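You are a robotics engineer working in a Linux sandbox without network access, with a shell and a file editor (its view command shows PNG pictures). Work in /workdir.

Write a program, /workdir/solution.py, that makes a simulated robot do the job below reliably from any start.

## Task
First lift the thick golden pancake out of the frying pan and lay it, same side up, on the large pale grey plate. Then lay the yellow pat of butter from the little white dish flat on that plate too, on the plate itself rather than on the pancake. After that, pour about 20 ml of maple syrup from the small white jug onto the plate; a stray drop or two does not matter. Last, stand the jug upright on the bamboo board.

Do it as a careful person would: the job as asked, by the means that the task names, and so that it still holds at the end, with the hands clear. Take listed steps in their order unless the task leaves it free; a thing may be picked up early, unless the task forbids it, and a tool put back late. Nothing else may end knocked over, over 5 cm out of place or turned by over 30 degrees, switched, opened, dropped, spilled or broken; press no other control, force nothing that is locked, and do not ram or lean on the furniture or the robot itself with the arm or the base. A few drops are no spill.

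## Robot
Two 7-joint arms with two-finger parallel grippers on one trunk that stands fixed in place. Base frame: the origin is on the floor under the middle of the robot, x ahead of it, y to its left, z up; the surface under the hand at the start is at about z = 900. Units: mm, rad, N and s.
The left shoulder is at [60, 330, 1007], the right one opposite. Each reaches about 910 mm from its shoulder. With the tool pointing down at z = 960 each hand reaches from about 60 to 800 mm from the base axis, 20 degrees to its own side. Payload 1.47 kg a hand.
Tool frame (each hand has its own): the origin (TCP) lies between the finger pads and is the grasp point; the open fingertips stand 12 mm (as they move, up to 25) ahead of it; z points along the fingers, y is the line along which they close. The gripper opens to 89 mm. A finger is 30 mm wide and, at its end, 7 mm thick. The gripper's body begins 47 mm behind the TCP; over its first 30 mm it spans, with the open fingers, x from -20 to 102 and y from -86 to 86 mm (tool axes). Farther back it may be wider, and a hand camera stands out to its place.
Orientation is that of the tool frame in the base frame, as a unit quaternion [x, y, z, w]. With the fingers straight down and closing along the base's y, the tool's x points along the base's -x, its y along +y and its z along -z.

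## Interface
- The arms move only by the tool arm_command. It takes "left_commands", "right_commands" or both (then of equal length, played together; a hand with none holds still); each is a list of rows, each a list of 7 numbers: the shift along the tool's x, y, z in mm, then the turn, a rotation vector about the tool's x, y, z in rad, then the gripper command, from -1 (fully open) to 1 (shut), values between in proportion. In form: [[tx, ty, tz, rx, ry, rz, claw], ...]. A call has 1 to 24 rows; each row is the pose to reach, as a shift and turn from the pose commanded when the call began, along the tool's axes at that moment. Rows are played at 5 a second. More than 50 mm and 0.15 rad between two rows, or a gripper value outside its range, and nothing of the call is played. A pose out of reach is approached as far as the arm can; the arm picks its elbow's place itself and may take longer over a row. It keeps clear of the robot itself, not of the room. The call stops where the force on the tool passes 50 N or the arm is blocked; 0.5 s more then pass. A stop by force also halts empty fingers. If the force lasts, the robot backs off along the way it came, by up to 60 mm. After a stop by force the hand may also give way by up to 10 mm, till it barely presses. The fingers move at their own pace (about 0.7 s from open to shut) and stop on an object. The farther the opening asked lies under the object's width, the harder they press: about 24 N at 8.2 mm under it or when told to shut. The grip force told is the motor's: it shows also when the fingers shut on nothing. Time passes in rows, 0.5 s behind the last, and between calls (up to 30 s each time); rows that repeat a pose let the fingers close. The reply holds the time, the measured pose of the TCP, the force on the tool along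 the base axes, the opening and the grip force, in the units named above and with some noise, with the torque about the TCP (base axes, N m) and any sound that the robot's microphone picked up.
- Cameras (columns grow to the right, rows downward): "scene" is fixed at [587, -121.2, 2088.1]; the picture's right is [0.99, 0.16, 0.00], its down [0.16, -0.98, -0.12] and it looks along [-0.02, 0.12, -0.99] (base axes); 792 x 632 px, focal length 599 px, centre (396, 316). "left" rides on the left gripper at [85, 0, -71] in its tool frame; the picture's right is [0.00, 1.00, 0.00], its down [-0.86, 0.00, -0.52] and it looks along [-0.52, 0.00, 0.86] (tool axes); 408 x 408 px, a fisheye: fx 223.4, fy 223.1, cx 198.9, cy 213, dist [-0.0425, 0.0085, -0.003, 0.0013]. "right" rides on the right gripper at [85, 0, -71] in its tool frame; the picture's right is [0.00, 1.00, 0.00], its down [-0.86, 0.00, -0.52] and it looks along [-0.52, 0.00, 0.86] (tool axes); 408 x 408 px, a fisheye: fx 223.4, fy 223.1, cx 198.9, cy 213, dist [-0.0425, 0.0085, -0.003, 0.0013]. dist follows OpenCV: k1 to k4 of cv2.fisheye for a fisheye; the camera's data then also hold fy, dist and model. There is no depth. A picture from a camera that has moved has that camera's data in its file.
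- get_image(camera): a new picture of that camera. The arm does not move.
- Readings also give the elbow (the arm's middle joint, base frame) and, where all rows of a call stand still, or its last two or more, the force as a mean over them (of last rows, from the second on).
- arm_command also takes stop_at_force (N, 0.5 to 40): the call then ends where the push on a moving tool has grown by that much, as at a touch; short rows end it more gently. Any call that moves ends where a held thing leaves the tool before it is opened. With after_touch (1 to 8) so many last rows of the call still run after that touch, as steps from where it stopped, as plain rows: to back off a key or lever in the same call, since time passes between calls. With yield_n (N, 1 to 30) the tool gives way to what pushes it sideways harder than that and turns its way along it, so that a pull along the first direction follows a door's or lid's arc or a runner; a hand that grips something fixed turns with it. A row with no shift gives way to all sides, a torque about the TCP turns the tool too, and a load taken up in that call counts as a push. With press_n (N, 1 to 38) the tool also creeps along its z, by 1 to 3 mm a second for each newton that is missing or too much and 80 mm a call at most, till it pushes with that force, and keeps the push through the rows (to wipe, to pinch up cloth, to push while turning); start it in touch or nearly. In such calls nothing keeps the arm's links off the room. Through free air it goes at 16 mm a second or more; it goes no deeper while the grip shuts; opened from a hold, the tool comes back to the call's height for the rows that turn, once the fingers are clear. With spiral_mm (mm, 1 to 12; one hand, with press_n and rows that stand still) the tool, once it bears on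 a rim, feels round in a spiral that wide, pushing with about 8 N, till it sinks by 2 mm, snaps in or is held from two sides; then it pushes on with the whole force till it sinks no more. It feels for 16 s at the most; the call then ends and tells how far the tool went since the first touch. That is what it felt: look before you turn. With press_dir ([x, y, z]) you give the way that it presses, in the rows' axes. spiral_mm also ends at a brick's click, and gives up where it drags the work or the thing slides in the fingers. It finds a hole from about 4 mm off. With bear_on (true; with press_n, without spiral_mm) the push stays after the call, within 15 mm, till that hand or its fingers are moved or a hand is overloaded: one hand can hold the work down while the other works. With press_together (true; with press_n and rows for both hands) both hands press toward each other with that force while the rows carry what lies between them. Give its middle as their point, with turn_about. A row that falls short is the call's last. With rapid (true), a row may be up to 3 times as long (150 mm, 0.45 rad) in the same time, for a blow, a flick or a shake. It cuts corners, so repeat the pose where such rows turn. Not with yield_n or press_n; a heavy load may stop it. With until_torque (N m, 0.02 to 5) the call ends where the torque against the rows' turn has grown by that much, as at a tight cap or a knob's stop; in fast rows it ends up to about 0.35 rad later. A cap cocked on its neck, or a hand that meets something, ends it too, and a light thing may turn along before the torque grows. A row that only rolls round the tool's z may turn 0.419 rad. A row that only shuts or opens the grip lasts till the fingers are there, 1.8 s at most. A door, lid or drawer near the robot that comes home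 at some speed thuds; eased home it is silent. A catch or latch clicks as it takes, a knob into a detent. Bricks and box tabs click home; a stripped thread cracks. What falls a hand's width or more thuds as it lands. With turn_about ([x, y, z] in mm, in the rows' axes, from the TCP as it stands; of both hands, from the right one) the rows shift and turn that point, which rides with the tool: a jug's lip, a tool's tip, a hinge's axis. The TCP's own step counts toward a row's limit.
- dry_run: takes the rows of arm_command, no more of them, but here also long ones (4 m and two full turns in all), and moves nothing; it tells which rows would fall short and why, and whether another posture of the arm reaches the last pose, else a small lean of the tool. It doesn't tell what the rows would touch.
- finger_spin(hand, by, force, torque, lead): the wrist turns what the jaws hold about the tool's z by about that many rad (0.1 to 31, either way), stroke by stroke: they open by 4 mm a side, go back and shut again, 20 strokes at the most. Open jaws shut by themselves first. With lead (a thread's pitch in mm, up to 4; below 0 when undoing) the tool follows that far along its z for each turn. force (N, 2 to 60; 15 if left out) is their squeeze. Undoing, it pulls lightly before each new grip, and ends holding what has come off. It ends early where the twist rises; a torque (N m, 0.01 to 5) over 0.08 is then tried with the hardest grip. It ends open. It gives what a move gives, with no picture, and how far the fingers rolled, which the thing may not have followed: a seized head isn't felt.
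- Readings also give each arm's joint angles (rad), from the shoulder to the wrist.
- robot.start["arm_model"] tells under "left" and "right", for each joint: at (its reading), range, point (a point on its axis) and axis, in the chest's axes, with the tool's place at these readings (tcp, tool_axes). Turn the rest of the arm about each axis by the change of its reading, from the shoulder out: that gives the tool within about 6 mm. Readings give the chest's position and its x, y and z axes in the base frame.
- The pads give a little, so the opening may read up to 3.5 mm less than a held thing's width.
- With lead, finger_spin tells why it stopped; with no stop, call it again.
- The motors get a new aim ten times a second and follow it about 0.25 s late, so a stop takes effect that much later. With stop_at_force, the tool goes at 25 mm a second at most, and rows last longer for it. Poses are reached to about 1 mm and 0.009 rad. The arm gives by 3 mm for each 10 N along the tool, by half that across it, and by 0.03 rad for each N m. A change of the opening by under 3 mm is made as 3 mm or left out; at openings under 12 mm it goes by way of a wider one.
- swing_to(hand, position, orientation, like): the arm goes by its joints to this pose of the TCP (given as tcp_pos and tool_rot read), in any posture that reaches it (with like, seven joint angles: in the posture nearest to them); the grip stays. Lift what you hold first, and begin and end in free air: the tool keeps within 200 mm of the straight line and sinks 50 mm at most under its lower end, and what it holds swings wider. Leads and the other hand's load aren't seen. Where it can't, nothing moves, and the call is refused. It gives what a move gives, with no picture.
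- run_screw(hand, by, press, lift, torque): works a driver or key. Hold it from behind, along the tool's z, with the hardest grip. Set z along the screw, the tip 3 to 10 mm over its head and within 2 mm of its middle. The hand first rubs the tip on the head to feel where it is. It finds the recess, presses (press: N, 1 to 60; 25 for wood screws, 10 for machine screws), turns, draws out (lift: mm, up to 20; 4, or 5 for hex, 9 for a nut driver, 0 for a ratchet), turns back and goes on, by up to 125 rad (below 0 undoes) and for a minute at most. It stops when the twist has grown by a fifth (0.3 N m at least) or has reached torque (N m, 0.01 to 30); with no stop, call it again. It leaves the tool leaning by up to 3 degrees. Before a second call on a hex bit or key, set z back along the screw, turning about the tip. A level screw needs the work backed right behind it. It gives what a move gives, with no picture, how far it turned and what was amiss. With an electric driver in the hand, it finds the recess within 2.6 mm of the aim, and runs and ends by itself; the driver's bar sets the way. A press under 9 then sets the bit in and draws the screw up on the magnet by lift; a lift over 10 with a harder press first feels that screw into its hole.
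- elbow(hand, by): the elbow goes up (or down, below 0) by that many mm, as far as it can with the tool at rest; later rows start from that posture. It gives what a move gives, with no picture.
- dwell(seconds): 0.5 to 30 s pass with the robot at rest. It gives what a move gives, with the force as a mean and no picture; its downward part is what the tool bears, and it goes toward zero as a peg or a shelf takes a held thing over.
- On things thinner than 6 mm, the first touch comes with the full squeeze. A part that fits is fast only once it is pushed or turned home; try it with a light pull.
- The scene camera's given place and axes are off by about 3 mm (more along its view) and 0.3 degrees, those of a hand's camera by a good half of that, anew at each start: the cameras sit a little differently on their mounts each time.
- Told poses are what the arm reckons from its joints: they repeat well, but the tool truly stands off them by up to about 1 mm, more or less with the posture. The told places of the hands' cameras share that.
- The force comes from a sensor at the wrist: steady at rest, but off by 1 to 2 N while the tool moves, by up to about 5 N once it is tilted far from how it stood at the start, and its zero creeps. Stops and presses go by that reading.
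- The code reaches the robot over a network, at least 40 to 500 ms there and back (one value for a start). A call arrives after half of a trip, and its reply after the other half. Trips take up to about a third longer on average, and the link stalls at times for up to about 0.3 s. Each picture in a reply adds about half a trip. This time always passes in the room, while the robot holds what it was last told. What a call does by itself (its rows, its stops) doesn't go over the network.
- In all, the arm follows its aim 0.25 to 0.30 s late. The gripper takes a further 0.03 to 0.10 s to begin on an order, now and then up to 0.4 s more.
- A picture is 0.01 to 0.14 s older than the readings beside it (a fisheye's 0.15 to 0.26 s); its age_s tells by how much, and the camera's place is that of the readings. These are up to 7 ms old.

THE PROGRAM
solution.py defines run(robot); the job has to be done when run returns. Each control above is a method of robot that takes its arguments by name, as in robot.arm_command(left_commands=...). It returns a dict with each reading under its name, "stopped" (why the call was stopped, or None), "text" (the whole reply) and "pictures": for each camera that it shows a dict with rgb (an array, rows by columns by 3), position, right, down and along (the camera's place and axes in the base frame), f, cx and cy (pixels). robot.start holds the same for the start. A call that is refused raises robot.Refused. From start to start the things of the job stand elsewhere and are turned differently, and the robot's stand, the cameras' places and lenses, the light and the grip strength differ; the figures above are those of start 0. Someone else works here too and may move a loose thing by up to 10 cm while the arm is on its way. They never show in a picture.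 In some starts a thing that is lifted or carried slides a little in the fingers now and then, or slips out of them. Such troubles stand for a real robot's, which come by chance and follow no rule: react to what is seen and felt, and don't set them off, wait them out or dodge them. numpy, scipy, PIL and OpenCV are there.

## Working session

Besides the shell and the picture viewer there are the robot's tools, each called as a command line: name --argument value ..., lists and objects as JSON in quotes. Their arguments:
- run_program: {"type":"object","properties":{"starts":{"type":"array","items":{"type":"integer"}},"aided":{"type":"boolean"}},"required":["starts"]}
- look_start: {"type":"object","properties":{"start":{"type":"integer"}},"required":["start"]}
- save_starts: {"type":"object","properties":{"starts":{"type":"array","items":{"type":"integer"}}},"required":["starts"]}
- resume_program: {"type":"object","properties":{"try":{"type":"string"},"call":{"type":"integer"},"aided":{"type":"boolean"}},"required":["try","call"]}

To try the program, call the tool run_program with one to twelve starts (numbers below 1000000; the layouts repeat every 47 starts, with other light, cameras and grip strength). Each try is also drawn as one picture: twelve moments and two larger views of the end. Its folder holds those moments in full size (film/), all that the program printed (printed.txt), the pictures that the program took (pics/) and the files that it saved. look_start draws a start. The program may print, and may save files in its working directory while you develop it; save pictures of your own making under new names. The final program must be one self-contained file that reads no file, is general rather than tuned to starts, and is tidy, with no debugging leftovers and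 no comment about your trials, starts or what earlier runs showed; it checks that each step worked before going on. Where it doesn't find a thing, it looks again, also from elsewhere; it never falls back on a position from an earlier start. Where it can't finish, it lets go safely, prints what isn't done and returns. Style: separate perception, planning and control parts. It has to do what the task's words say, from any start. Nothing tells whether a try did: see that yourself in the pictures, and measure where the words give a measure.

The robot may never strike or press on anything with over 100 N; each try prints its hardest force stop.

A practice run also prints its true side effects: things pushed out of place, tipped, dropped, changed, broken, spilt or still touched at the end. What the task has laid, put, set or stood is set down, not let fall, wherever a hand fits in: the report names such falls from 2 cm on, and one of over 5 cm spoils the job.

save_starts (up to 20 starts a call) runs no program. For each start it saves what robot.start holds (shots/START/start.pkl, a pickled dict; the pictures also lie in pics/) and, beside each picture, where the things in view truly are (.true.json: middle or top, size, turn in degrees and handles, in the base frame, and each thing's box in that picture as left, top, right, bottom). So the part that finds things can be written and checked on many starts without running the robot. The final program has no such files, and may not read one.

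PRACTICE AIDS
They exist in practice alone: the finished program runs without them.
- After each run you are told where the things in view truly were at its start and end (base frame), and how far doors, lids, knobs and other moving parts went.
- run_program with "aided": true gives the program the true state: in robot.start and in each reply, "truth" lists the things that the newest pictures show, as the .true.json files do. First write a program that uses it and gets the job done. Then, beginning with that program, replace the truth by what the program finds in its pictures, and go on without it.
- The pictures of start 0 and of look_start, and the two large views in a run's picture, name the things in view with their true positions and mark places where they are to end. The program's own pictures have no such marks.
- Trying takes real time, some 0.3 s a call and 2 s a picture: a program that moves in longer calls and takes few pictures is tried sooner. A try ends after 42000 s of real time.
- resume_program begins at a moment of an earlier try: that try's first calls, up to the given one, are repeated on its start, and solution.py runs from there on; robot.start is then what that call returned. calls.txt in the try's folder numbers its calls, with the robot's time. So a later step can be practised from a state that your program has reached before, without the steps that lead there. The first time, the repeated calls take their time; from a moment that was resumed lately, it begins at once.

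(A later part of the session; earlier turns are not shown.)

View /tmp/m.png

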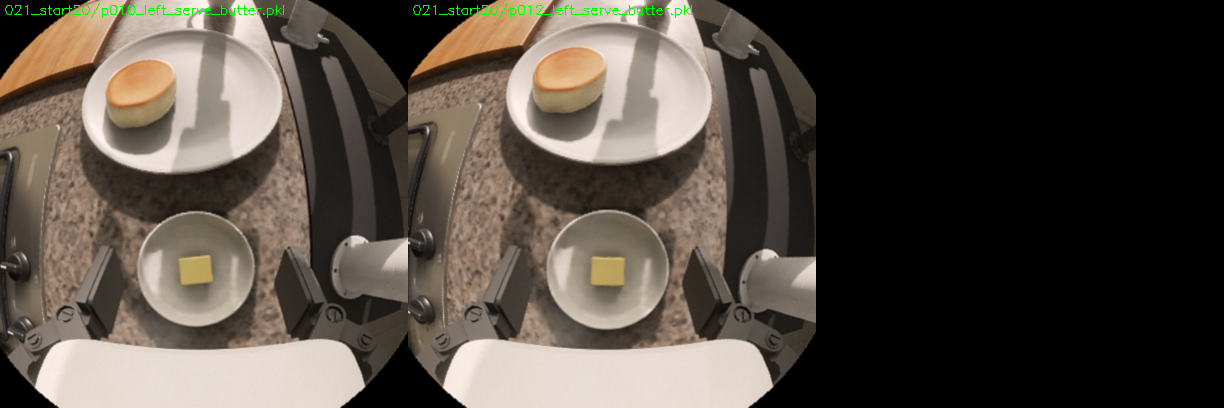

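```bash
cd /workdir && wc -l src/*.py && cat src/a_head.py src/b_perception.py
```

```text
   87 src/a_head.py
  335 src/b_perception.py
  256 src/c_planning.py
  148 src/d_control.py
  335 src/e_job.py
   19 src/x_base.py
   15 src/x_dump.py
   24 src/x_weigh.py
   47 src/z_debug.py
 1266 total
"""Lay a pancake and a pat of butter on the plate, pour 20 ml of syrup beside them and
stand the jug on the board.

The parts, in order: what the things are like, perception (pictures to places), planning
(places to tool poses), control (tool poses to robot calls) and the job itself.
Lengths are in mm, angles in rad, forces in N, all in the base frame.
"""
from contextlib import suppress
from dataclasses import dataclass, replace
from itertools import product

import cv2
import numpy as np
from scipy import ndimage
from scipy.spatial.transform import Rotation

# ======================================================================================
# The things and the robot
# ======================================================================================

COUNTER_Z = 900.0
BOARD_Z = COUNTER_Z + 18
PAN_FLOOR_Z = COUNTER_Z + 44
PAN_RIM_Z = COUNTER_Z + 86


@dataclass(frozen=True)
class Crockery:
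    radius: float
    rim_z: float
    floor_z: float


PLATE = Crockery(117.0, COUNTER_Z + 24, COUNTER_Z + 6)
DISH = Crockery(49.5, COUNTER_Z + 19, COUNTER_Z + 8)
PLATE_FLOOR_RADIUS = 78.0

PANCAKE_RADIUS, PANCAKE_HEIGHT = 43.0, 33.0
PANCAKE_CRUST_RADIUS = 37.5                  # of its browned top
BUTTER_SIZE = (26.0, 22.0, 11.0)
JUG_BELLY, JUG_RIM, JUG_NECK = 30.0, 25.0, 20.0   # radii; the neck's is the inner one
JUG_HEIGHT = 77.0
JUG_LIP = (32.5, 80.0)                       # from the jug's axis, and over its foot
SYRUP_DEPTH_PER_REDNESS = 7.9                # syrup this deep passes e times more red than green

OPEN_GAP = 89.0
FINGER_HALF_WIDTH = 15.0
CAMERA_IN_TOOL = np.array([85.0, 0.0, -71.0])
CAMERA_HOUSING_IN_TOOL = np.array([102.0, 0.0, -47.0])
WRIST_BEHIND_TCP, WRIST_OFFSET, ARM_LENGTH = 247.0, 76.0, 649.0
UP = np.array([0.0, 0.0, 1.0])


def tips_ahead(gap):
    """How far the fingertips stand ahead of the TCP: they swing on 55 mm links."""
    return np.sqrt(55.0 ** 2 - (gap / 2 - 8.9) ** 2) - 30.0


def heading(angle):
    """Level unit vector(s), as x and y."""
    return np.stack([np.cos(angle), np.sin(angle)], axis=-1)


def bearing(vector):
    return float(np.arctan2(vector[1], vector[0]))


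def wrap(angle, period=2 * np.pi):
    return (angle + period / 2) % period - period / 2


def at_height(xy, z):
    xy = np.asarray(xy, float)[..., :2]
    return np.concatenate([xy, np.broadcast_to(z, xy.shape[:-1])[..., None]], axis=-1)


def distance(a, b):
    """Level distance between places."""
    return np.linalg.norm(np.asarray(a)[..., :2] - np.asarray(b)[..., :2], axis=-1)


def cylinder(foot, radius, height):
    """Points round the top and the bottom of an upright cylinder."""
    ring = foot[:2] + radius * heading(np.linspace(0, 2 * np.pi, 24, endpoint=False))
    return np.concatenate([at_height(ring, foot[2]), at_height(ring, foot[2] + height)])


# ======================================================================================
# Perception
# ======================================================================================

@dataclass(frozen=True)
class Sighting:
    """Where a thing is: the middle of its foot, and how it is turned."""
    xy: np.ndarray
    z: float
    yaw: float = 0.0

    @property
    def foot(self):
        return at_height(self.xy, self.z)


class Picture:
    """A camera picture that is read at places in the room."""

    def __init__(self, data):
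        self.rgb = np.asarray(data["rgb"], np.float32)
        self.position = np.array(data["position"], float)
        self.axes = np.array([data["right"], data["down"], data["along"]], float)
        self.focal = np.array([data["f"], data.get("fy", data["f"])])
        self.centre = np.array([data["cx"], data["cy"]]) - 0.5
        self.fisheye = data["dist"] if data.get("model") == "fisheye" else None
        self.usable = np.ones(self.rgb.shape[:2], np.uint8)
        if self.fisheye is not None:
            rows, columns = np.indices(self.usable.shape)
            off_axis = np.hypot(columns - self.centre[0], rows - self.centre[1])
            behind_palm = rows > self.centre[1] + 0.56 * self.focal[1]
            self.usable[(off_axis > 0.97 * self.focal[0]) | behind_palm] = 0

    def pixels(self, points):
        local = (points - self.position) @ self.axes.T
        if self.fisheye is None:
            return local[..., :2] / local[..., 2:] * self.focal + self.centre
        sideways = np.linalg.norm(local[..., :2], axis=-1, keepdims=True) + 1e-9
        angle = np.arctan2(sideways, local[..., 2:])
        bent = angle * np.polyval([*self.fisheye[::-1], 1.0], angle ** 2)
        return local[..., :2] / sideways * bent * self.focal + self.centre

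    def hide(self, points):
        """Leave out the part of the picture that a convex body covers."""
        outline = cv2.convexHull(np.round(self.pixels(points)).astype(np.int32))
        cv2.fillConvexPoly(self.usable, outline, 0)

    def read(self, points):
        """The colours at a two-dimensional array of points, and which of them are in view."""
        pixels = self.pixels(points).astype(np.float32)
        colour = cv2.remap(self.rgb, pixels, None, cv2.INTER_LINEAR,
                           borderMode=cv2.BORDER_REPLICATE)
        return colour, cv2.remap(self.usable, pixels, None, cv2.INTER_NEAREST) > 0

    def top_view(self, centre, half_width, z, cell):
        """The level plane at height z in square cells: their places, colours and visibility."""
        steps = np.arange(-half_width, half_width + cell, cell)
        places = np.stack(np.meshgrid(centre[0] + steps, centre[1] + steps), axis=-1)
        return (places, *self.read(at_height(places, z)))

    def along_ray(self, xy, z, new_z):
        """Where what seems to be at xy on height z is, if it is really on height new_z."""
        eye = self.position
        return eye[:2] + (xy - eye[:2]) * (eye[2] - new_z) / (eye[2] - z)


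def paleness(colour):
    """High for white, low for dark or strongly coloured things; a logarithm."""
    return np.log(colour.min(axis=-1) + 15.0)


def orangeness(colour):
    return (colour[..., 0] - colour[..., 2]) / (colour[..., 0] + colour[..., 2] + 15.0)


def yellowness(colour):
    return np.log((np.minimum(colour[..., 0], colour[..., 1]) + 25.0) / (colour[..., 2] + 25.0))


def ring_mean(image, inner, outer, cell):
    """At each cell of a top view, the mean over a ring around it."""
    steps = np.arange(-int(outer / cell), int(outer / cell) + 1) * cell
    radius = np.hypot(*np.meshgrid(steps, steps))
    ring = ((radius >= inner) & (radius <= outer)).astype(np.float32)
    return cv2.filter2D(image.astype(np.float32), -1, ring / ring.sum())


def rises(image, faint):
    """At each cell, the way in which the image rises: of length one, unless the rise is faint."""
    slope = np.stack(np.gradient(image)[::-1], axis=-1)
    return slope / np.hypot(np.linalg.norm(slope, axis=-1, keepdims=True), faint)


def roundness(rise, radius, cell):
    """At each cell, how well the rises on a circle around it point inward."""
    steps = np.arange(-int(radius / cell) - 2, int(radius / cell) + 3) * cell
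    offsets = np.meshgrid(steps, steps)
    ring = np.abs(np.hypot(*offsets) - radius) < 2.5
    return sum(cv2.filter2D(rise[..., axis], -1, -offsets[axis] * ring / (radius * ring.sum()))
               for axis in (0, 1))


def peaks(score, places, least, count):
    """The places of the highest local maxima of a top view, best first."""
    found = (score == ndimage.maximum_filter(score, 11)) & (score > least)
    return places[found][np.argsort(-score[found])[:count]]


def placed(points, placements):
    """A thing's own points as they stand in the room for each placement (x, y, yaw)."""
    along, across = heading(placements[:, 2:]), heading(placements[:, 2:] + np.pi / 2)
    xy = placements[:, None, :2] + points[:, :1] * along + points[:, 1:2] * across
    return at_height(xy, points[:, 2])


def best_placement(score, xy, spread, yaws):
    """Coarse-to-fine search for the (x, y, yaw) that scores best; gives it and its score."""
    shifts = np.arange(-spread, spread + 1, 2.0)
    trials = np.array(list(product(xy[0] + shifts, xy[1] + shifts, yaws)))
    step = np.array([2.0, 2.0, yaws[1] - yaws[0]])
    around = np.array(list(product((-1, 0, 1), repeat=3)))
    for share in (0.7, 0.5, 0.35, 0.2, 0.1):
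        trials = trials[np.argmax(score(trials))] + around * step * share
    scores = score(trials)
    return trials[np.argmax(scores)], float(scores.max())


def fit_rim(picture, ware, xy):
    """Fit the rim's circle to the edges near it; gives its middle and the share that fits.

    The radius is fitted too, as no lens has quite the focal length that is told.
    """
    rays, radius = heading(np.linspace(0, 2 * np.pi, 90, endpoint=False)), ware.radius
    for band in (10.0, 4.0):
        radii = radius + np.arange(-band, band + 0.5, 0.5)
        colour, seen = picture.read(at_height(xy + rays[:, None] * radii[:, None], ware.rim_z))
        fall = -ndimage.gaussian_filter1d(colour.min(axis=-1), 2.0, axis=1, order=1, mode="nearest")
        edges = xy + rays * radii[fall.argmax(axis=1), None]
        sharp = seen.all(axis=1) & (fall.max(axis=1) > 2.0)
        for _ in range(8):
            miss = distance(edges, xy) - radius
            weight = sharp / np.hypot(1, miss / 1.5)
            slopes = np.column_stack([rays, np.ones(len(rays))]) * weight[:, None]
            *shift, growth = np.linalg.lstsq(slopes, miss * weight, rcond=None)[0]
            xy, radius = xy + shift, np.clip(radius + growth, 0.93 * ware.radius, 1.06 * ware.radius)
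    return xy, (sharp & (np.abs(miss) < 2.0)).sum() / max(seen.all(axis=1).sum(), 40)


def find_crockery(picture, near, within, ware):
    """A round, smooth, pale thing of the given size."""
    cell = 2.5
    places, colour, seen = picture.top_view(near, within + ware.radius + 15, ware.rim_z, cell)
    rise = rises(ndimage.gaussian_filter(paleness(colour), 0.7), 0.06) * seen[..., None]
    plain = ~seen | ((np.linalg.norm(rise, axis=-1) < 0.7) & (np.abs(orangeness(colour)) < 0.12))
    score = roundness(rise, ware.radius, cell) * (ring_mean(plain, 0, ware.radius - 8, cell) > 0.4)
    for xy in peaks(score * (distance(places, near) < within), places, 0.2, 3):
        xy, fitting = fit_rim(picture, ware, xy)
        if fitting > 0.5:
            return Sighting(xy, ware.floor_z)
    return None


def find_plate(picture, near, within):
    return find_crockery(picture, near, within, PLATE)


def find_dish(picture, near, within):
    return find_crockery(picture, near, within, DISH)


def find_pancake(picture, near, within):
    """The browned disc of the right size with the darkest surroundings.

    How large it looks tells whether it lies up in the pan or down on the plate or the counter.
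    """
    cell, plane = 1.5, PAN_FLOOR_Z + PANCAKE_HEIGHT
    places, colour, seen = picture.top_view(near, within + 90, plane, cell)
    colour = cv2.GaussianBlur(colour, (0, 0), 0.8)
    red, green = colour[..., 0], colour[..., 1]
    browned = seen & (orangeness(colour) > 0.17) & (red - green > 0.08 * red + 3)
    browned = ndimage.binary_fill_holes(ndimage.binary_closing(browned, iterations=2))
    labels, _ = ndimage.label(ndimage.binary_opening(browned, iterations=4))
    discs = []
    for label, box in enumerate(ndimage.find_objects(labels), 1):
        crust = places[box][labels[box] == label]
        middle, radius = crust.mean(axis=0), np.sqrt(len(crust) / np.pi) * cell
        if (0.65 < radius / PANCAKE_CRUST_RADIUS < 1.3 and distance(middle, near) < within
                and distance(crust, middle).max() < 1.3 * radius):
            around = seen & (np.abs(distance(places, middle) - 1.9 * radius) < 0.3 * radius)
            discs.append((np.percentile(green[around], 75), label, middle, radius))
    if not discs:
        return None
    ground, label, middle, radius = min(discs, key=lambda disc: disc[0])
    sides = seen & ((yellowness(colour) > 0.14) | (green > 1.4 * ground + 20))
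    body = (labels == label) | (sides & (distance(places, middle) < 1.5 * radius))
    body = ndimage.binary_opening(ndimage.binary_fill_holes(body), iterations=6)
    drop = (picture.position[2] - plane) * (PANCAKE_CRUST_RADIUS / radius - 1)
    floor = PAN_FLOOR_Z if drop < 24 or picture.fisheye is None else PLATE.floor_z
    xy = picture.along_ray(places[body].mean(axis=0), plane, floor + 0.6 * PANCAKE_HEIGHT)
    return Sighting(xy, floor)


def box_edges(length, width):
    """Points along the four sides of a rectangle, and the way out of it at each."""
    points, outward = [], []
    for axis, side, share in product((0, 1), (-1, 1), np.linspace(-0.8, 0.8, 10)):
        normal = side * np.eye(3)[axis]
        points.append((normal + share * np.eye(3)[1 - axis]) * [length / 2, width / 2, 0])
        outward.append(normal)
    return np.array(points), np.array(outward)


def find_butter(picture, near, within, floor_z):
    """The flat-lying pat; its yaw is that of its long side.

    Glare and shadows change its colour, so it is known by its outline: a rectangle of the
    right size that is brighter or yellower than its ground along all four sides.
    """
    cell = 1.0
    places, colour, seen = picture.top_view(near, within + 30, floor_z + BUTTER_SIZE[2], cell)
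    colour = cv2.GaussianBlur(colour, (0, 0), 1.0)
    features = (yellowness(colour), 0.006), (np.log(colour[..., 0] + 25), 0.012)
    edges = [rises(feature, faint) * seen[..., None] for feature, faint in features]
    outline, normals = box_edges(*BUTTER_SIZE[:2])

    def fit(placements):
        cells = ((placed(outline, placements)[..., :2] - places[0, 0]) / cell).astype(np.float32)
        inward = -placed(normals, placements * [0, 0, 1])[..., :2]
        agreement = [(cv2.remap(rise, cells, None, cv2.INTER_LINEAR) * inward).sum(axis=-1)
                     for rise in edges]
        sides = (np.maximum(agreement, 0) ** 3).reshape(2, len(placements), 4, -1).mean(axis=(0, 3))
        return (sides.mean(axis=1) + sides.min(axis=1)) / 2

    score = roundness(sum(edges) / 2, BUTTER_SIZE[0] / 2, cell)
    fits = [best_placement(fit, xy, 8.0, np.arange(0, np.pi, np.pi / 12))
            for xy in peaks(score * (distance(places, near) < within), places, 0.1, 6)]
    placement, quality = max(fits, key=lambda found: found[1], default=(None, 0.0))
    find_butter.q = [round(f[1], 2) for f in fits]
    if quality < 0.36:
        return None
    return Sighting(placement[:2], floor_z, wrap(placement[2], np.pi))


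def jug_edges():
    """Pairs of points on the white jug and just off it, as seen from above.

    They come in three groups: round the rim, along the handle, round the syrup.
    """
    round_rim = heading(np.radians([side * angle for side in (-1, 1) for angle in range(50, 150, 9)]))
    rim = [at_height(round_rim * (JUG_RIM + offset), JUG_HEIGHT - 1) for offset in (-2, 2)]
    spine = [(s, np.interp(s, (-54, -45, -35), (60, 66, 68))) for s in np.linspace(-54, -32, 12)]
    handle = [np.array([(s, side * (6.5 + offset), z) for s, z in spine for side in (-1, 1)])
              for offset in (-2.5, 2.5)]
    round_neck = heading(np.linspace(0, 2 * np.pi, 24, endpoint=False))
    syrup = [at_height(round_neck * (JUG_RIM - 2), JUG_HEIGHT), at_height(round_neck * 13, 55.0)]
    return [np.concatenate(groups) for groups in zip(rim, handle, syrup)]


def find_jug(picture, near, within, floor_z=COUNTER_Z):
    """The upright jug: a white ring with a handle round dark syrup. Its yaw is the spout's."""
    cell = 2.0
    places, colour, seen = picture.top_view(near, within + 50, floor_z + 62, cell)
    pale = paleness(colour)
    ring = ring_mean(pale, JUG_NECK + 1, JUG_RIM + 2, cell)
    score = np.minimum(ring - ring_mean(pale, 0, 14, cell),
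                       3 * (ring - ring_mean(pale, 38, 48, cell)) + 0.5)
    on_jug, off_jug = (points + UP * floor_z for points in jug_edges())

    def fit(placements):
        on, off = (paleness(picture.read(placed(points, placements))[0])
                   for points in (on_jug, off_jug))
        contrast = (on - off).reshape(-1, 3, 24) / np.array([0.6, 0.6, 1.5])[:, None]
        groups = np.tanh(contrast).mean(axis=2)
        return 0.7 * groups.mean(axis=1) + 0.3 * groups[:, 1:].min(axis=1)

    fits = [best_placement(fit, xy, 4.0, np.arange(0, 2 * np.pi, np.pi / 18))
            for xy in peaks(score * seen * (distance(places, near) < within), places, 0.2, 4)]
    placement, quality = max(fits, key=lambda found: found[1], default=(None, 0.0))
    find_jug.q = sorted([round(f[1], 2) for f in fits])[::-1]
    if quality < 0.43:
        return None
    return Sighting(placement[:2], floor_z, wrap(placement[2]))


def find_room_on_board(picture, near, within):
    """Places on the bare bamboo board, and how far each is from its edge or anything on it."""
    cell = 3.0
    places, colour, seen = picture.top_view(near, within, BOARD_Z, cell)
    wood = seen & (orangeness(cv2.GaussianBlur(colour, (0, 0), 0.8)) > 0.17)
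    labels, count = ndimage.label(ndimage.binary_opening(wood, iterations=2))
    sizes = ndimage.sum(wood, labels, range(1, count + 1)) * cell ** 2
    if count == 0 or sizes.max() < 150 ** 2:
        return None
    board = labels == 1 + np.argmax(sizes)
    room = ndimage.distance_transform_edt(np.pad(board, 1))[1:-1, 1:-1] * cell
    return places[board], room[board]


def whole_area(places, blob, hidden):
    """A blob's area in cells; where its edge is hidden, it is taken to run on evenly."""
    offsets = places[blob] - places[blob].mean(axis=0)
    radii, angles = np.hypot(*offsets.T), np.arctan2(offsets[:, 1], offsets[:, 0])
    count = 36
    sectors = np.floor(angles / (2 * np.pi) * count).astype(int) % count
    outermost = np.ravel(ndimage.maximum_position(radii, sectors, np.arange(count)))
    shown = np.flatnonzero(~ndimage.binary_dilation(hidden, iterations=3)[blob][outermost])
    if len(shown) == 0:
        return blob.sum()
    edge = radii[outermost]
    full = np.maximum(edge, np.interp(np.arange(count), shown, edge[shown], period=count))
    return blob.sum() * np.sum(full ** 2) / np.sum(edge ** 2)


def puddle_volume(picture, spot):
    """The ml of syrup at a spot on the plate, by the puddle's size and the depth of its colour."""
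    cell = 1.0
    places, colour, seen = picture.top_view(spot, 100, PLATE.floor_z + 2, cell)
    if not (seen & (distance(places, spot) < 10)).any():
        return None
    colour = cv2.GaussianBlur(colour, (0, 0), 1.0)
    tint = orangeness(colour)
    amber = seen & (tint > min(np.percentile(tint[seen], 15), 0.08) + 0.14)
    amber = ndimage.binary_fill_holes(ndimage.binary_closing(amber, iterations=2))
    labels, _ = ndimage.label(ndimage.binary_opening(amber, iterations=3))
    at_spot = labels[(distance(places, spot) < 25) & (labels > 0)]
    if at_spot.size == 0:
        return 0.0
    puddle = labels == np.bincount(at_spot).argmax()
    bare = seen & ~amber
    bare &= colour[..., 2] >= np.median(colour[bare][:, 2])
    redness = np.log((colour[..., 0] + 1) / (colour[..., 1] + 1))
    depth = SYRUP_DEPTH_PER_REDNESS * (np.median(redness[puddle]) - np.median(redness[bare]))
    puddle_volume.q = (int(puddle.sum()), int(whole_area(places, puddle, ~seen)), round(float(depth), 2))
    return float(whole_area(places, puddle, ~seen) * cell ** 2 * max(depth, 0.0) / 1000)
```

```bash
cd /workdir && cat src/c_planning.py src/d_control.py
```

```text
# ======================================================================================
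# Planning
# ======================================================================================

WRIST_RANGE = 2.95
LOOK_DOWN_LEAN = 0.5       # the hand camera then looks straight down
BUTTER_LEAN = 0.7          # only the pads' corners touch the butter, so it does not stick
JUG_LEAN = np.radians(20)  # the palm clears the jug, and the camera stays high as it pours
JUG_CARRY_Z = COUNTER_Z + 85   # of its foot: over everything, even if it slides down to its neck
HOVER = 42.0               # how high a load waits over its place
BUTTER_OPEN_GAP = 42.0
PANCAKE_GRIP_GAPS = (61.0, 55.0)
PANCAKE_GRIP_FORCE = 3.0   # enough to carry it, well short of a dent

SYRUP_ML = 20.0
SYRUP_ML_PER_RAD = 130.0   # what a jug of this shape gives as it tips past its first drop
AFTERFLOW_ML = 2.4         # still on its way when the puddle is looked at
SAFE_TILT, FIRST_TILT, LAST_TILT = np.radians([28.0, 43.0, 88.0])
TILT_STEPS = np.radians([0.8, 3.0])   # the least and the most between two looks


@dataclass(frozen=True)
class Pose:
    """A tool pose with the fingers closing along a level line.

    The camera's side faces the yaw, and the fingers lean that way from straight down.
    The yaw is not wrapped: it also tells which way round the wrist has turned.
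    """
    position: np.ndarray
    yaw: float
    lean: float

    @classmethod
    def bringing(cls, tool_point, place, yaw, lean):
        """The pose that brings a point of the tool to a place."""
        return cls(place - cls(place, yaw, lean).axes @ tool_point, yaw, lean)

    @property
    def axes(self):
        ahead = at_height(heading(self.yaw), 0.0)
        x = ahead * np.cos(self.lean) + UP * np.sin(self.lean)
        z = ahead * np.sin(self.lean) - UP * np.cos(self.lean)
        return np.column_stack([x, np.cross(z, x), z])

    def to_room(self, tool_points):
        return self.position + tool_points @ self.axes.T

    def to_tool(self, points):
        return (points - self.position) @ self.axes

    def raised(self, by):
        return replace(self, position=self.position + UP * by)

    def backed(self, by):
        return replace(self, position=self.position - self.axes[:, 2] * by)

    def no_lower_than(self, z):
        return self.raised(max(0.0, z - self.position[2]))

    def steps_to(self, goal, shift, turn):
        """Even steps to another pose, none longer than the given shift and turn."""
        travel, yaw, lean = goal.position - self.position, goal.yaw - self.yaw, goal.lean - self.lean
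        count = int(np.ceil(max(np.linalg.norm(travel) / shift, np.hypot(yaw, lean) / turn, 1)))
        return [Pose(self.position + share * travel, self.yaw + share * yaw, self.lean + share * lean)
                for share in np.arange(1, count + 1) / count]


@dataclass(frozen=True)
class Load:
    """A held thing: how it stood and was gripped, and the cylinder that it fits in."""
    thing: Sighting
    grip: Pose
    gap: float
    radius: float
    height: float

    @property
    def hull(self):
        return self.grip.to_tool(cylinder(self.thing.foot, self.radius, self.height))

    def standing_at(self, xy, z, yaw):
        """The tool pose at which the thing stands, as upright as it was, at a place."""
        return Pose.bringing(self.grip.to_tool(self.thing.foot), at_height(xy, z), yaw, self.grip.lean)


def finger_hulls(gap):
    """The corners of each finger with its links, in the tool frame."""
    tip = tips_ahead(gap) + 1
    section = [(-1, tip), (10, tip), (-1, -45), (45, -45)]
    return [np.array([(x, side * (gap / 2 + y), z) for x in (-17, 17) for y, z in section])
            for side in (-1, 1)]


def low_corner(gap):
    """The lowest point of the leaning fingers, midway between them, in the tool frame."""
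    return np.array([-FINGER_HALF_WIDTH, 0.0, tips_ahead(gap)])


def view_from_above(xy, z, yaw, lean=LOOK_DOWN_LEAN):
    """The tool pose that puts the hand camera at a place."""
    return Pose.bringing(CAMERA_IN_TOOL, at_height(xy, z), yaw, lean)


def outward(xy, shoulder):
    """The yaw at which the wrist is in the middle of its range."""
    return bearing(xy - shoulder[:2])


def in_reach(pose, shoulder):
    """Whether the wrist is within an arm's length of the shoulder, with a little to spare."""
    x, y, z = pose.to_tool(shoulder)
    return np.hypot(np.hypot(x, y) - WRIST_OFFSET, z + WRIST_BEHIND_TCP) < ARM_LENGTH - 5


def rest_pose(shoulder):
    """High up and out to the arm's own side: clear of the work and of the scene camera's view."""
    return Pose(shoulder + [240, 170 * np.sign(shoulder[1]), 190], 0.0, 0.0)


def search_poses(shoulder):
    """High views that together cover what an arm can reach."""
    views = [(380, 0.0), (680, 0.0), (680, 0.5), (450, 0.8)]
    inward = -np.sign(shoulder[1])
    return [view_from_above(shoulder[:2] + reach * heading(inward * turn), COUNTER_Z + 370, inward * turn)
            for reach, turn in views]


def plate_view(plate, shoulder):
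    return view_from_above(plate.xy, plate.z + 240, outward(plate.xy, shoulder))


def pancake_view(pancake, shoulder):
    yaw = outward(pancake.xy, shoulder)
    reach = min(distance(pancake.xy, shoulder), 820)
    return view_from_above(shoulder[:2] + reach * heading(yaw), pancake.z + 195, yaw)


def pancake_grip(pancake, shoulder):
    """The most upright pose in reach with the open fingertips on the floor beside the pancake."""
    yaw = outward(pancake.xy, shoulder) - 0.15
    for lean in np.arange(0.1, 0.75, 0.02):
        grip = Pose.bringing(UP * (tips_ahead(OPEN_GAP) - 10), pancake.foot, yaw, lean)
        grip = grip.raised(pancake.z - grip.to_room(low_corner(OPEN_GAP))[2])
        if in_reach(grip.backed(-5), shoulder) and in_reach(grip.backed(70), shoulder):
            return grip
    return None


def butter_grip(butter, shoulder):
    """A pose with the pads' corners at the pat's middle and just off the floor, and the opening.

    The hand leans in from the side, which keeps the wrist away from the shoulder.
    """
    sideways = outward(butter.xy, shoulder) - np.pi / 2
    quarter_turns = round((sideways - butter.yaw) / (np.pi / 2))
    gap = BUTTER_SIZE[1 - quarter_turns % 2] - 1
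    yaw = butter.yaw + quarter_turns * np.pi / 2
    return Pose.bringing(low_corner(gap), butter.foot + 2.5 * UP, yaw, BUTTER_LEAN), gap


def butter_view(butter, shoulder):
    return butter_grip(butter, shoulder)[0].raised(55)


def jug_view(jug, shoulder):
    """Over the jug, already turned along its spout and leaning as far as the arm's reach allows."""
    middle = outward(jug.xy, shoulder)
    yaw = middle + np.clip(wrap(jug.yaw - middle), -WRIST_RANGE, WRIST_RANGE)
    views = [view_from_above(jug.xy, jug.z + 230, yaw, lean) for lean in np.linspace(JUG_LEAN, 0, 6)]
    return next((view for view in views if in_reach(view.raised(15), shoulder)), views[-1])


def jug_grip(jug, view):
    """By the belly, from the handle's side."""
    return Pose.bringing(UP * tips_ahead(2 * JUG_BELLY), jug.foot + 22.5 * UP, view.yaw, view.lean)


def jug_facing(load, xy, shoulder):
    """The carried jug held short of a place, so that the camera sees that place past it."""
    yaw = outward(xy, shoulder)
    return load.standing_at(xy - 135 * heading(yaw), JUG_CARRY_Z, yaw)


def pancake_laid(load, plate):
    """Off the plate's middle, away from both arms, to leave room for butter and syrup."""
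    return load.standing_at(plate.xy + 42 * heading(0.4), plate.z, 0.2)


def pancake_route(load, goal):
    """Up gently, level until clear of the pan if it lay in that, then down to the goal."""
    lift = PAN_RIM_Z + 20 - load.thing.z if load.thing.z > PLATE.rim_z else HOVER + 10
    lifted = load.grip.backed(lift / np.cos(load.grip.lean))
    way = at_height(goal.position - lifted.position, 0.0)
    way *= min(1.0, 200 / np.linalg.norm(way))
    return [load.grip.backed(5), load.grip.backed(15), load.grip.backed(35), lifted,
            replace(lifted, position=lifted.position + way), goal]


def butter_laid(load, plate, pancake, shoulder):
    """On the plate's flat floor, far enough round from the pancake for the fingers to fit."""
    spots = plate.xy + 57 * heading(bearing(pancake.xy - plate.xy) + np.radians([110, 125, 150, 180]))
    xy = spots[np.argmax(np.minimum(distance(spots, pancake.xy), 82))]
    return load.standing_at(xy, plate.z + 0.5, outward(xy, shoulder) - 1.3)


def syrup_spot(plate, pancake, butter):
    """The place on the plate's flat floor with the most room for a puddle."""
    xy = plate.xy + 42 * heading(np.linspace(0, 2 * np.pi, 72))
    room = np.minimum(distance(xy, pancake.xy) - PANCAKE_RADIUS, distance(xy, butter.xy) - 35)
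    return xy[np.argmax(room)]


def jug_spot(places, room, chosen):
    """A roomy place on the board, close to the one chosen before or else to the board's middle."""
    near = chosen.xy if chosen else places.mean(axis=0)
    best = np.argmax(5 * np.minimum(room, 75) - distance(places, near))
    return Sighting(places[best], BOARD_Z) if room[best] > JUG_BELLY + 20 else None


def pour_pose(load, spot, shoulder, tilt):
    """The jug tilted with its lip over a spot, as low as jug and hand stay over the pancake.

    The spout points back across the arm, so that the wrist comes nearer as the jug tips.
    """
    jug = load.thing
    lip = load.grip.to_tool(jug.foot + at_height(heading(jug.yaw) * JUG_LIP[0], JUG_LIP[1]))
    yaw = outward(spot, shoulder) - np.radians(115)
    pose = Pose.bringing(lip, at_height(spot, 0.0), yaw, load.grip.lean - tilt)
    lowest = pose.to_room(np.vstack([load.hull, CAMERA_HOUSING_IN_TOOL]))[:, 2].min()
    return pose.raised(PLATE.floor_z + PANCAKE_HEIGHT + 6 - lowest)


class SyrupMeter:
    """Reckons what has been poured, and how much farther to tilt.

    It blends two measures: the puddle, and the tilt since the first drop fell. Tilt counts
    only as far as the puddle grows with it, since the jug may turn back in the fingers.
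    """

    def __init__(self):
        self.poured = self.puddle = 0.0

    @property
    def enough(self):
        return self.poured > SYRUP_ML - 1.2

    @property
    def next_step(self):
        return np.clip((SYRUP_ML - self.poured) / SYRUP_ML_PER_RAD, *TILT_STEPS)

    def update(self, step, puddle):
        by_puddle = puddle + AFTERFLOW_ML if puddle else 0.0
        by_tilt = self.poured + np.clip(1.8 * (puddle - self.puddle), 0, step * SYRUP_ML_PER_RAD)
        self.poured = 0.6 * by_tilt + 0.4 * by_puddle if self.poured else by_puddle
        self.puddle = puddle

# ======================================================================================
# Control
# ======================================================================================

# The longest shift and turn of one row.
BRISK, STEADY, GENTLE, CREEP = (42.0, 0.13), (22.0, 0.08), (10.0, 0.06), (3.0, 0.03)
MAX_ROWS = 24
ELBOW_UP = [0, 0, 0, 1.4, 0, 1.4, 0]
TRAVEL_Z = COUNTER_Z + 130   # an empty hand's TCP passes over everything at this height


class Setback(Exception):
    """A step did not go as planned; it may be tried again."""


class DeadEnd(Setback):
    """A setback that trying again would not mend."""


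class Arm:
    """One arm with its gripper and camera."""

    def __init__(self, robot, side):
        self.robot, self.side = robot, side
        self.reply = robot.start
        self.shoulder = np.add(robot.start["chest position"], robot.start["arm_model"][side]["point"][0])
        self.gap = OPEN_GAP
        self.yaw = 0.0
        self.load = None

    def reading(self, name):
        return np.array(self.reply[f"{self.side}_{name}"])

    @property
    def axes(self):
        return Rotation.from_quat(self.reading("tool_rot")).as_matrix()

    @property
    def pose(self):
        axes = self.axes
        yaw = self.yaw + wrap(np.arctan2(axes[0, 1], -axes[1, 1]) - self.yaw)
        return Pose(self.reading("tcp_pos"), yaw, np.arctan2(axes[2, 0], -axes[2, 2]))

    @property
    def load_has_slid(self):
        """Whether the fingers have closed in on a narrower part of the load."""
        return self.reading("finger_gap") < self.load.gap - 2.0

    def wait(self, seconds):
        self.reply = self.robot.dwell(seconds=seconds)

    def feels_something(self):
        """Whether the fingers press on anything; the force is noisy, so it is read thrice."""
        forces = []
        for _ in range(3):
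            self.wait(0.5)
            forces.append(self.reading("grasp_force"))
        return np.mean(forces) > 0.45 and self.reading("finger_gap") > 4

    def take_up(self, thing, radius, height):
        self.load = Load(thing, self.pose, float(self.reading("finger_gap")), radius, height)

    def picture(self):
        """A new picture from the hand camera, without the fingers and what they hold."""
        picture = Picture(self.robot.get_image(camera=self.side)["pictures"][self.side])
        for hull in finger_hulls(self.reading("finger_gap")) + ([self.load.hull] if self.load else []):
            picture.hide(self.pose.to_room(hull))
        return picture

    def rows(self, poses):
        position, axes = self.reading("tcp_pos"), self.axes
        return [[*(pose.position - position) @ axes,
                 *Rotation.from_matrix(axes.T @ pose.axes).as_rotvec(), self.claw(self.gap)]
                for pose in poses]

    @staticmethod
    def claw(gap):
        return 1 - 2 * gap / OPEN_GAP

    def is_at(self, pose):
        miss = self.rows([pose])[0]
        return np.linalg.norm(miss[:3]) < 10 and np.linalg.norm(miss[3:6]) < 0.05

    def play(self, rows, touch=None):
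        """Play rows; tells whether they ended at a touch."""
        arguments = {f"{self.side}_commands": np.array(rows, float).tolist()}
        if touch:
            arguments["stop_at_force"] = touch
        self.reply = self.robot.arm_command(**arguments)
        stopped = self.reply["stopped"]
        if stopped and "left the tool" in stopped:
            raise Setback("the load slipped")
        if stopped and not (touch and "as much as was asked" in stopped):
            raise Setback(stopped)
        return bool(stopped)

    def move(self, *waypoints, pace=BRISK, touch=None):
        """Go through waypoints; with touch (N), stop at that force and tell whether it came."""
        path = [self.pose]
        for waypoint in waypoints:
            path += path[-1].steps_to(waypoint, *pace)
        for first in range(1, len(path), MAX_ROWS):
            poses = path[first:first + MAX_ROWS]
            self.yaw = poses[len(poses) // 2].yaw
            if self.play(self.rows(poses), touch):
                return True
            if not self.is_at(poses[-1]):
                raise Setback(f"the {self.side} arm fell short of its pose")
        return False

    def travel(self, goal):
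        """Take the empty hand to a pose, over the top of everything unless it is close by."""
        here = self.pose
        if distance(here.position, goal.position) < 40 and abs(here.yaw - goal.yaw) < 0.5:
            self.move(goal, pace=STEADY)
        else:
            self.move(here.no_lower_than(TRAVEL_Z), goal.no_lower_than(TRAVEL_Z), goal)

    def set_gap(self, gap):
        self.gap = gap
        self.play([[0, 0, 0, 0, 0, 0, self.claw(gap)]])

    def sweep_gap(self, gap):
        """Change the opening while the hand makes up for the fingertips' swing."""
        gaps = np.linspace(self.gap, gap, 1 + max(1, int(abs(gap - self.gap) / 5)))[1:]
        rows = [[0, 0, tips_ahead(self.gap) - tips_ahead(step), 0, 0, 0, self.claw(step)]
                for step in gaps]
        self.gap = gap
        self.play(rows + rows[-1:])

    def rise(self, z):
        """Go straight up to a height, or as far as the arm can."""
        if self.pose.position[2] < z - 5:
            with suppress(Setback):
                self.move(self.pose.no_lower_than(z), pace=STEADY)

    def rest(self):
        """Swing to the rest pose, with the elbow up."""
        goal = rest_pose(self.shoulder)
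        if self.is_at(goal):
            return
        self.rise(TRAVEL_Z + 70)
        self.reply = self.robot.swing_to(
            hand=self.side, position=goal.position.tolist(),
            orientation=Rotation.from_matrix(goal.axes).as_quat().tolist(), like=ELBOW_UP)
        self.yaw = goal.yaw
```

```bash
cd /workdir && cat src/e_job.py; cat build.sh; cat dev/ed.py
```

```text
# ======================================================================================
# The job
# ======================================================================================

ATTEMPTS = 5
NEARBY = 130.0   # how far from its last known place a thing is looked for
FLOW_SECONDS = 3.0


class Job:
    """The left hand serves the pancake and the butter, the right hand works the jug."""

    def __init__(self, robot):
        self.robot = robot
        self.left, self.right = Arm(robot, "left"), Arm(robot, "right")
        self.plate = self.pancake = self.butter = self.jug = self.board_spot = None
        self.overview = None
        self.meter = SyrupMeter()

    # ---- looking ---------------------------------------------------------------------

    def scene_picture(self):
        return Picture(self.robot.get_image(camera="scene")["pictures"]["scene"])

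    def rough_places(self, arm, find, last=None):
        """Where a thing may be: where it was, then by the scene camera, then by the hand's."""
        workplace = arm.shoulder[:2] * [1, 0.6] + [400, 0], 520
        if last:
            yield last
        if self.overview and (thing := find(self.overview, *workplace)):
            yield thing
        self.left.rest()
        self.right.rest()
        self.overview = self.scene_picture()
        if thing := find(self.overview, *workplace):
            yield thing
        for pose in search_poses(arm.shoulder):
            arm.travel(pose)
            picture = arm.picture()
            if thing := find(picture, picture.position[:2], 250):
                yield thing

    def watch(self, arm, find, thing, approach):
        """Follow a thing with the hand camera until two looks running agree on its place."""
        for look in range(8):
            approach(thing)
            seen = find(arm.picture(), thing.xy, NEARBY)
            if seen is None or (look and distance(seen.xy, thing.xy) < 3):
                return seen
            thing = seen
        return None

    def locate(self, name, arm, find, view_of, last):
        """Find a thing with an empty hand, which ends up over it."""
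        for rough in self.rough_places(arm, find, last):
            thing = self.watch(arm, find, rough, lambda seen: arm.travel(view_of(seen, arm.shoulder)))
            if thing:
                return thing
        raise Setback(f"the {name} is not to be seen")

    def bring(self, name, arm, find, place, approach):
        """Take a load up to a place, wherever that is by now, and give the place."""
        seen = self.watch(arm, find, place, approach)
        if seen is None and (seen := find(self.scene_picture(), place.xy, 2 * NEARBY)):
            approach(seen)
        if seen is None:
            raise Setback(f"the {name} is not to be seen")
        return seen

    def on_plate(self, thing):
        return thing is not None and distance(thing.xy, self.plate.xy) < PLATE_FLOOR_RADIUS

    def note_plate(self, plate):
        """Take the plate's new place; what lies on it has gone along."""
        self.pancake, self.butter = (
            replace(thing, xy=thing.xy + plate.xy - self.plate.xy) if self.on_plate(thing) else thing
            for thing in (self.pancake, self.butter))
        self.plate = plate

    def inspect_plate(self):
        """Look at the plate from above with the empty left hand."""
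        self.note_plate(self.locate("plate", self.left, find_plate, plate_view, self.plate))

    def bring_to_plate(self, arm, hover):
        """Take a load to the pose that hover() gives, wherever the plate is by now."""
        def approach(plate):
            self.note_plate(plate)
            arm.move(hover(), pace=STEADY)

        self.note_plate(self.bring("plate", arm, find_plate, self.plate, approach))

    # ---- the pancake -----------------------------------------------------------------

    def serve_pancake(self):
        arm = self.left
        if not arm.load:
            self.inspect_plate()
            self.pancake = self.locate("pancake", arm, find_pancake, pancake_view, self.pancake)
            if self.on_plate(self.pancake):
                return
            self.pick_pancake()
        self.lay_pancake()
        self.inspect_plate()
        self.pancake = find_pancake(arm.picture(), self.plate.xy, NEARBY)
        if not self.on_plate(self.pancake):
            raise Setback("the pancake does not lie on the plate")

    def pick_pancake(self):
        arm, pancake = self.left, self.pancake
        grip = pancake_grip(pancake, arm.shoulder)
        if grip is None:
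            raise Setback("the pancake is out of reach")
        arm.move(grip.backed(50), pace=STEADY)
        touched = arm.move(grip.backed(6), grip.raised(-12), pace=CREEP, touch=3.0)
        higher = arm.pose.position[2] - grip.position[2]
        if not touched or higher > 25:
            raise Setback("the fingers did not find the floor beside the pancake")
        arm.move(grip.raised(higher + 1.5))
        for gap in PANCAKE_GRIP_GAPS:
            if arm.reading("grasp_force") < PANCAKE_GRIP_FORCE:
                arm.sweep_gap(gap)
        if arm.reading("grasp_force") < 1.0:
            raise Setback("the fingers missed the pancake")
        arm.take_up(replace(pancake, z=pancake.z + higher), PANCAKE_RADIUS, PANCAKE_HEIGHT)
        arm.move(*pancake_route(arm.load, pancake_laid(arm.load, self.plate).raised(HOVER)))

    def lay_pancake(self):
        arm = self.left
        self.bring_to_plate(arm, lambda: pancake_laid(arm.load, self.plate).raised(HOVER))
        self.set_down(arm, pancake_laid(arm.load, self.plate))

    # ---- the butter ------------------------------------------------------------------

    def serve_butter(self):
        arm = self.left
        if not arm.load:
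            self.butter = self.locate("butter", arm, self.find_butter_or_dish, butter_view, self.butter)
            if self.on_plate(self.butter):
                return
            self.pick_butter()
        self.lay_butter()
        self.inspect_plate()
        picture = arm.picture()
        self.butter = find_butter(picture, self.plate.xy, PLATE.radius, self.plate.z)
        self.pancake = find_pancake(picture, self.plate.xy, PLATE.radius) or self.pancake
        if not self.on_plate(self.butter):
            raise Setback("the butter does not lie on the plate")

    def find_butter_or_dish(self, picture, near, within):
        """The butter in its dish, on the plate or on the counter; from afar, the dish will do."""
        dish = find_dish(picture, near, within)
        if dish and within > NEARBY:
            return dish
        for ground, ware in ((dish, DISH), (self.plate, PLATE)):
            if ground and (butter := find_butter(picture, ground.xy, ware.radius, ground.z)):
                return butter
        return find_butter(picture, near, within, COUNTER_Z)

    def pick_butter(self):
        arm = self.left
        grip, gap = butter_grip(self.butter, arm.shoulder)
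        arm.set_gap(BUTTER_OPEN_GAP)
        arm.move(grip.raised(20), pace=GENTLE)
        if arm.move(grip, pace=CREEP, touch=3.0):
            raise Setback("the fingers met something on their way to the butter")
        arm.set_gap(gap)
        if not arm.feels_something():
            arm.set_gap(gap - 3)
            if not arm.feels_something():
                raise Setback("the fingers missed the butter")
        arm.take_up(self.butter, BUTTER_SIZE[0] * 0.7, BUTTER_SIZE[2])
        arm.move(grip.raised(HOVER), pace=GENTLE)

    def lay_butter(self):
        arm = self.left

        def laid():
            return butter_laid(arm.load, self.plate, self.pancake, arm.shoulder)

        self.bring_to_plate(arm, lambda: laid().raised(HOVER))
        self.set_down(arm, laid(), BUTTER_OPEN_GAP)
        arm.set_gap(OPEN_GAP)

    # ---- the jug ---------------------------------------------------------------------

    def find_board_spot(self, picture, near, within):
        board = find_room_on_board(picture, near, within)
        return board and jug_spot(*board, self.board_spot)

    def pick_jug(self):
        arm = self.right
        self.left.rest()
        self.board_spot = next(self.rough_places(arm, self.find_board_spot), None)
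        if self.board_spot is None:
            raise Setback("no room for the jug is to be seen on the board")
        self.jug = self.locate("jug", arm, find_jug, jug_view, self.jug)
        grip = jug_grip(self.jug, arm.pose)
        arm.set_gap(2 * JUG_BELLY + 16)
        arm.move(grip.raised(75), pace=STEADY)
        if arm.move(grip, pace=GENTLE, touch=3.0) and arm.pose.position[2] > grip.position[2] + 3:
            raise Setback("the hand met something on its way down to the jug")
        arm.set_gap(0.0)
        if abs(arm.reading("finger_gap") - 2 * JUG_BELLY) > 4:
            raise Setback("the fingers missed the jug's belly")
        pose = arm.pose
        centred = pose.to_room(pose.to_tool(self.jug.foot) * [1, 0, 1])
        arm.take_up(replace(self.jug, xy=centred[:2]), JUG_BELLY, JUG_LIP[1])
        arm.move(pose.raised(JUG_CARRY_Z - self.jug.z), pace=GENTLE)

    def pour_syrup(self):
        arm, meter = self.right, self.meter
        if not arm.load:
            self.pick_jug()
        self.bring_to_plate(arm, lambda: jug_facing(arm.load, self.plate.xy, arm.shoulder))
        spot = syrup_spot(self.plate, self.pancake, self.butter)

        def tilted(tilt):
            return pour_pose(arm.load, spot, arm.shoulder, tilt)

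        arm.move(tilted(SAFE_TILT).raised(30), tilted(SAFE_TILT), pace=STEADY)
        tilt, step = SAFE_TILT, FIRST_TILT - SAFE_TILT
        try:
            while not meter.enough:
                if arm.load_has_slid:
                    raise Setback("the jug has slid in the fingers")
                if tilt + step > LAST_TILT:
                    raise DeadEnd("no more syrup comes")
                tilt += step
                arm.move(tilted(tilt), pace=CREEP)
                arm.wait(FLOW_SECONDS)
                meter.update(step, self.measure_puddle(spot))
                step = meter.next_step
        finally:
            arm.move(*map(tilted, np.linspace(tilt, SAFE_TILT, 12)[1:]), pace=STEADY)
            arm.wait(FLOW_SECONDS)   # the last drop falls on the plate
            arm.move(tilted(SAFE_TILT).raised(30), pace=STEADY)
        print(f"Poured about {meter.poured:.0f} ml of syrup.")

    def measure_puddle(self, spot):
        picture = self.right.picture()
        plate = find_plate(picture, self.plate.xy, NEARBY)
        if plate and distance(plate.xy, self.plate.xy) > 20:
            raise Setback("the plate has moved under the jug")
        picture.hide(cylinder(self.pancake.foot, PANCAKE_RADIUS + 7, PANCAKE_HEIGHT + 3))
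        picture.hide(cylinder(self.butter.foot, BUTTER_SIZE[0], BUTTER_SIZE[2] + 3))
        puddle = puddle_volume(picture, spot)
        if puddle is None:
            raise Setback("the place of the puddle is not in view")
        return puddle

    def stand_jug(self):
        arm = self.right
        if self.jug.z < BOARD_Z:
            if not arm.load:
                self.pick_jug()
            self.set_jug_on_board()
        arm.travel(jug_view(self.jug, arm.shoulder))
        jug = find_jug(arm.picture(), self.jug.xy, 30, BOARD_Z)
        if jug is None:
            arm.rest()
            jug = find_jug(self.scene_picture(), self.jug.xy, 30, BOARD_Z)
        if jug is None:
            raise DeadEnd("the jug is not to be seen standing on the board")

    def set_jug_on_board(self):
        arm = self.right

        def approach(spot):
            self.board_spot = spot
            arm.move(jug_facing(arm.load, spot.xy, arm.shoulder), pace=STEADY)

        spot = self.bring("board", arm, self.find_board_spot, self.board_spot, approach)
        standing = arm.load.standing_at(spot.xy, spot.z, outward(spot.xy, arm.shoulder))
        arm.move(standing.raised(JUG_CARRY_Z - spot.z), pace=STEADY)
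        self.set_down(arm, standing.raised(-6), slack=np.inf if arm.load_has_slid else 25.0)
        self.jug = replace(spot, yaw=standing.yaw)

    # ---- letting go, and trying again ------------------------------------------------

    def set_down(self, arm, pose, gap=OPEN_GAP, slack=20.0):
        """Lower the load until it rests, let go of it and lift the fingers clear."""
        height = arm.load.height
        if arm.move(pose, pace=GENTLE, touch=4.0) and arm.pose.position[2] > pose.position[2] + slack:
            raise Setback("something is in the way of setting the load down")
        arm.load = None
        arm.set_gap(gap)
        arm.move(arm.pose.raised(height + 20), pace=GENTLE)

    def put_back(self, arm):
        """Set what the hand holds down where it was taken from."""
        grip = arm.load.grip
        if distance(arm.pose.position, grip.position) > 10:
            arm.move(arm.pose.no_lower_than(grip.position[2] + 85), grip.backed(85), pace=STEADY)
        self.set_down(arm, grip, slack=np.inf)

    def recover(self, arm):
        """Keep a load that is well held; otherwise empty the hand and lift it clear."""
        if arm.load and not arm.feels_something():
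            arm.load = None
        if arm.load and arm.load_has_slid:
            self.put_back(arm)
        if not arm.load:
            arm.set_gap(OPEN_GAP)
            arm.rise(TRAVEL_Z)

    def attempt(self, name, step, arm):
        for _ in range(ATTEMPTS):
            try:
                step()
                return True
            except (Setback, self.robot.Refused) as setback:
                print(f"Could not {name} at this attempt: {setback}")
                with suppress(Setback, self.robot.Refused):
                    self.recover(arm)
                if isinstance(setback, DeadEnd):
                    break
        return False

    def run(self):
        steps = [("lay the pancake on the plate", self.serve_pancake, self.left),
                 ("lay the butter on the plate", self.serve_butter, self.left),
                 ("pour the syrup", self.pour_syrup, self.right),
                 ("stand the jug on the board", self.stand_jug, self.right)]
        while steps and self.attempt(*steps[0]):
            steps.pop(0)
        for arm in (self.left, self.right):
            with suppress(Setback, self.robot.Refused):
                if arm.load:
                    self.put_back(arm)
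                arm.rest()
        print("Not done: " + "; ".join(step[0] for step in steps) if steps else "All done.")


def run(robot):
    Job(robot).run()
cd /workdir/src; cat a_head.py b_perception.py c_planning.py d_control.py e_job.py > ../solution.py
[ "$1" = final ] || cat z_debug.py $1 >> ../solution.py
cd ..; python -c "import solution"
def sub(f,a,b):
    f='/workdir/src/'+f; s=open(f).read(); assert s.count(a)==1,(f,a,s.count(a)); open(f,'w').write(s.replace(a,b))
def span(f,a,b,new):
    f='/workdir/src/'+f; s=open(f).read(); i=s.index(a); j=len(s) if b is None else s.index(b,i+1); open(f,'w').write(s[:i]+new+s[j:])
```

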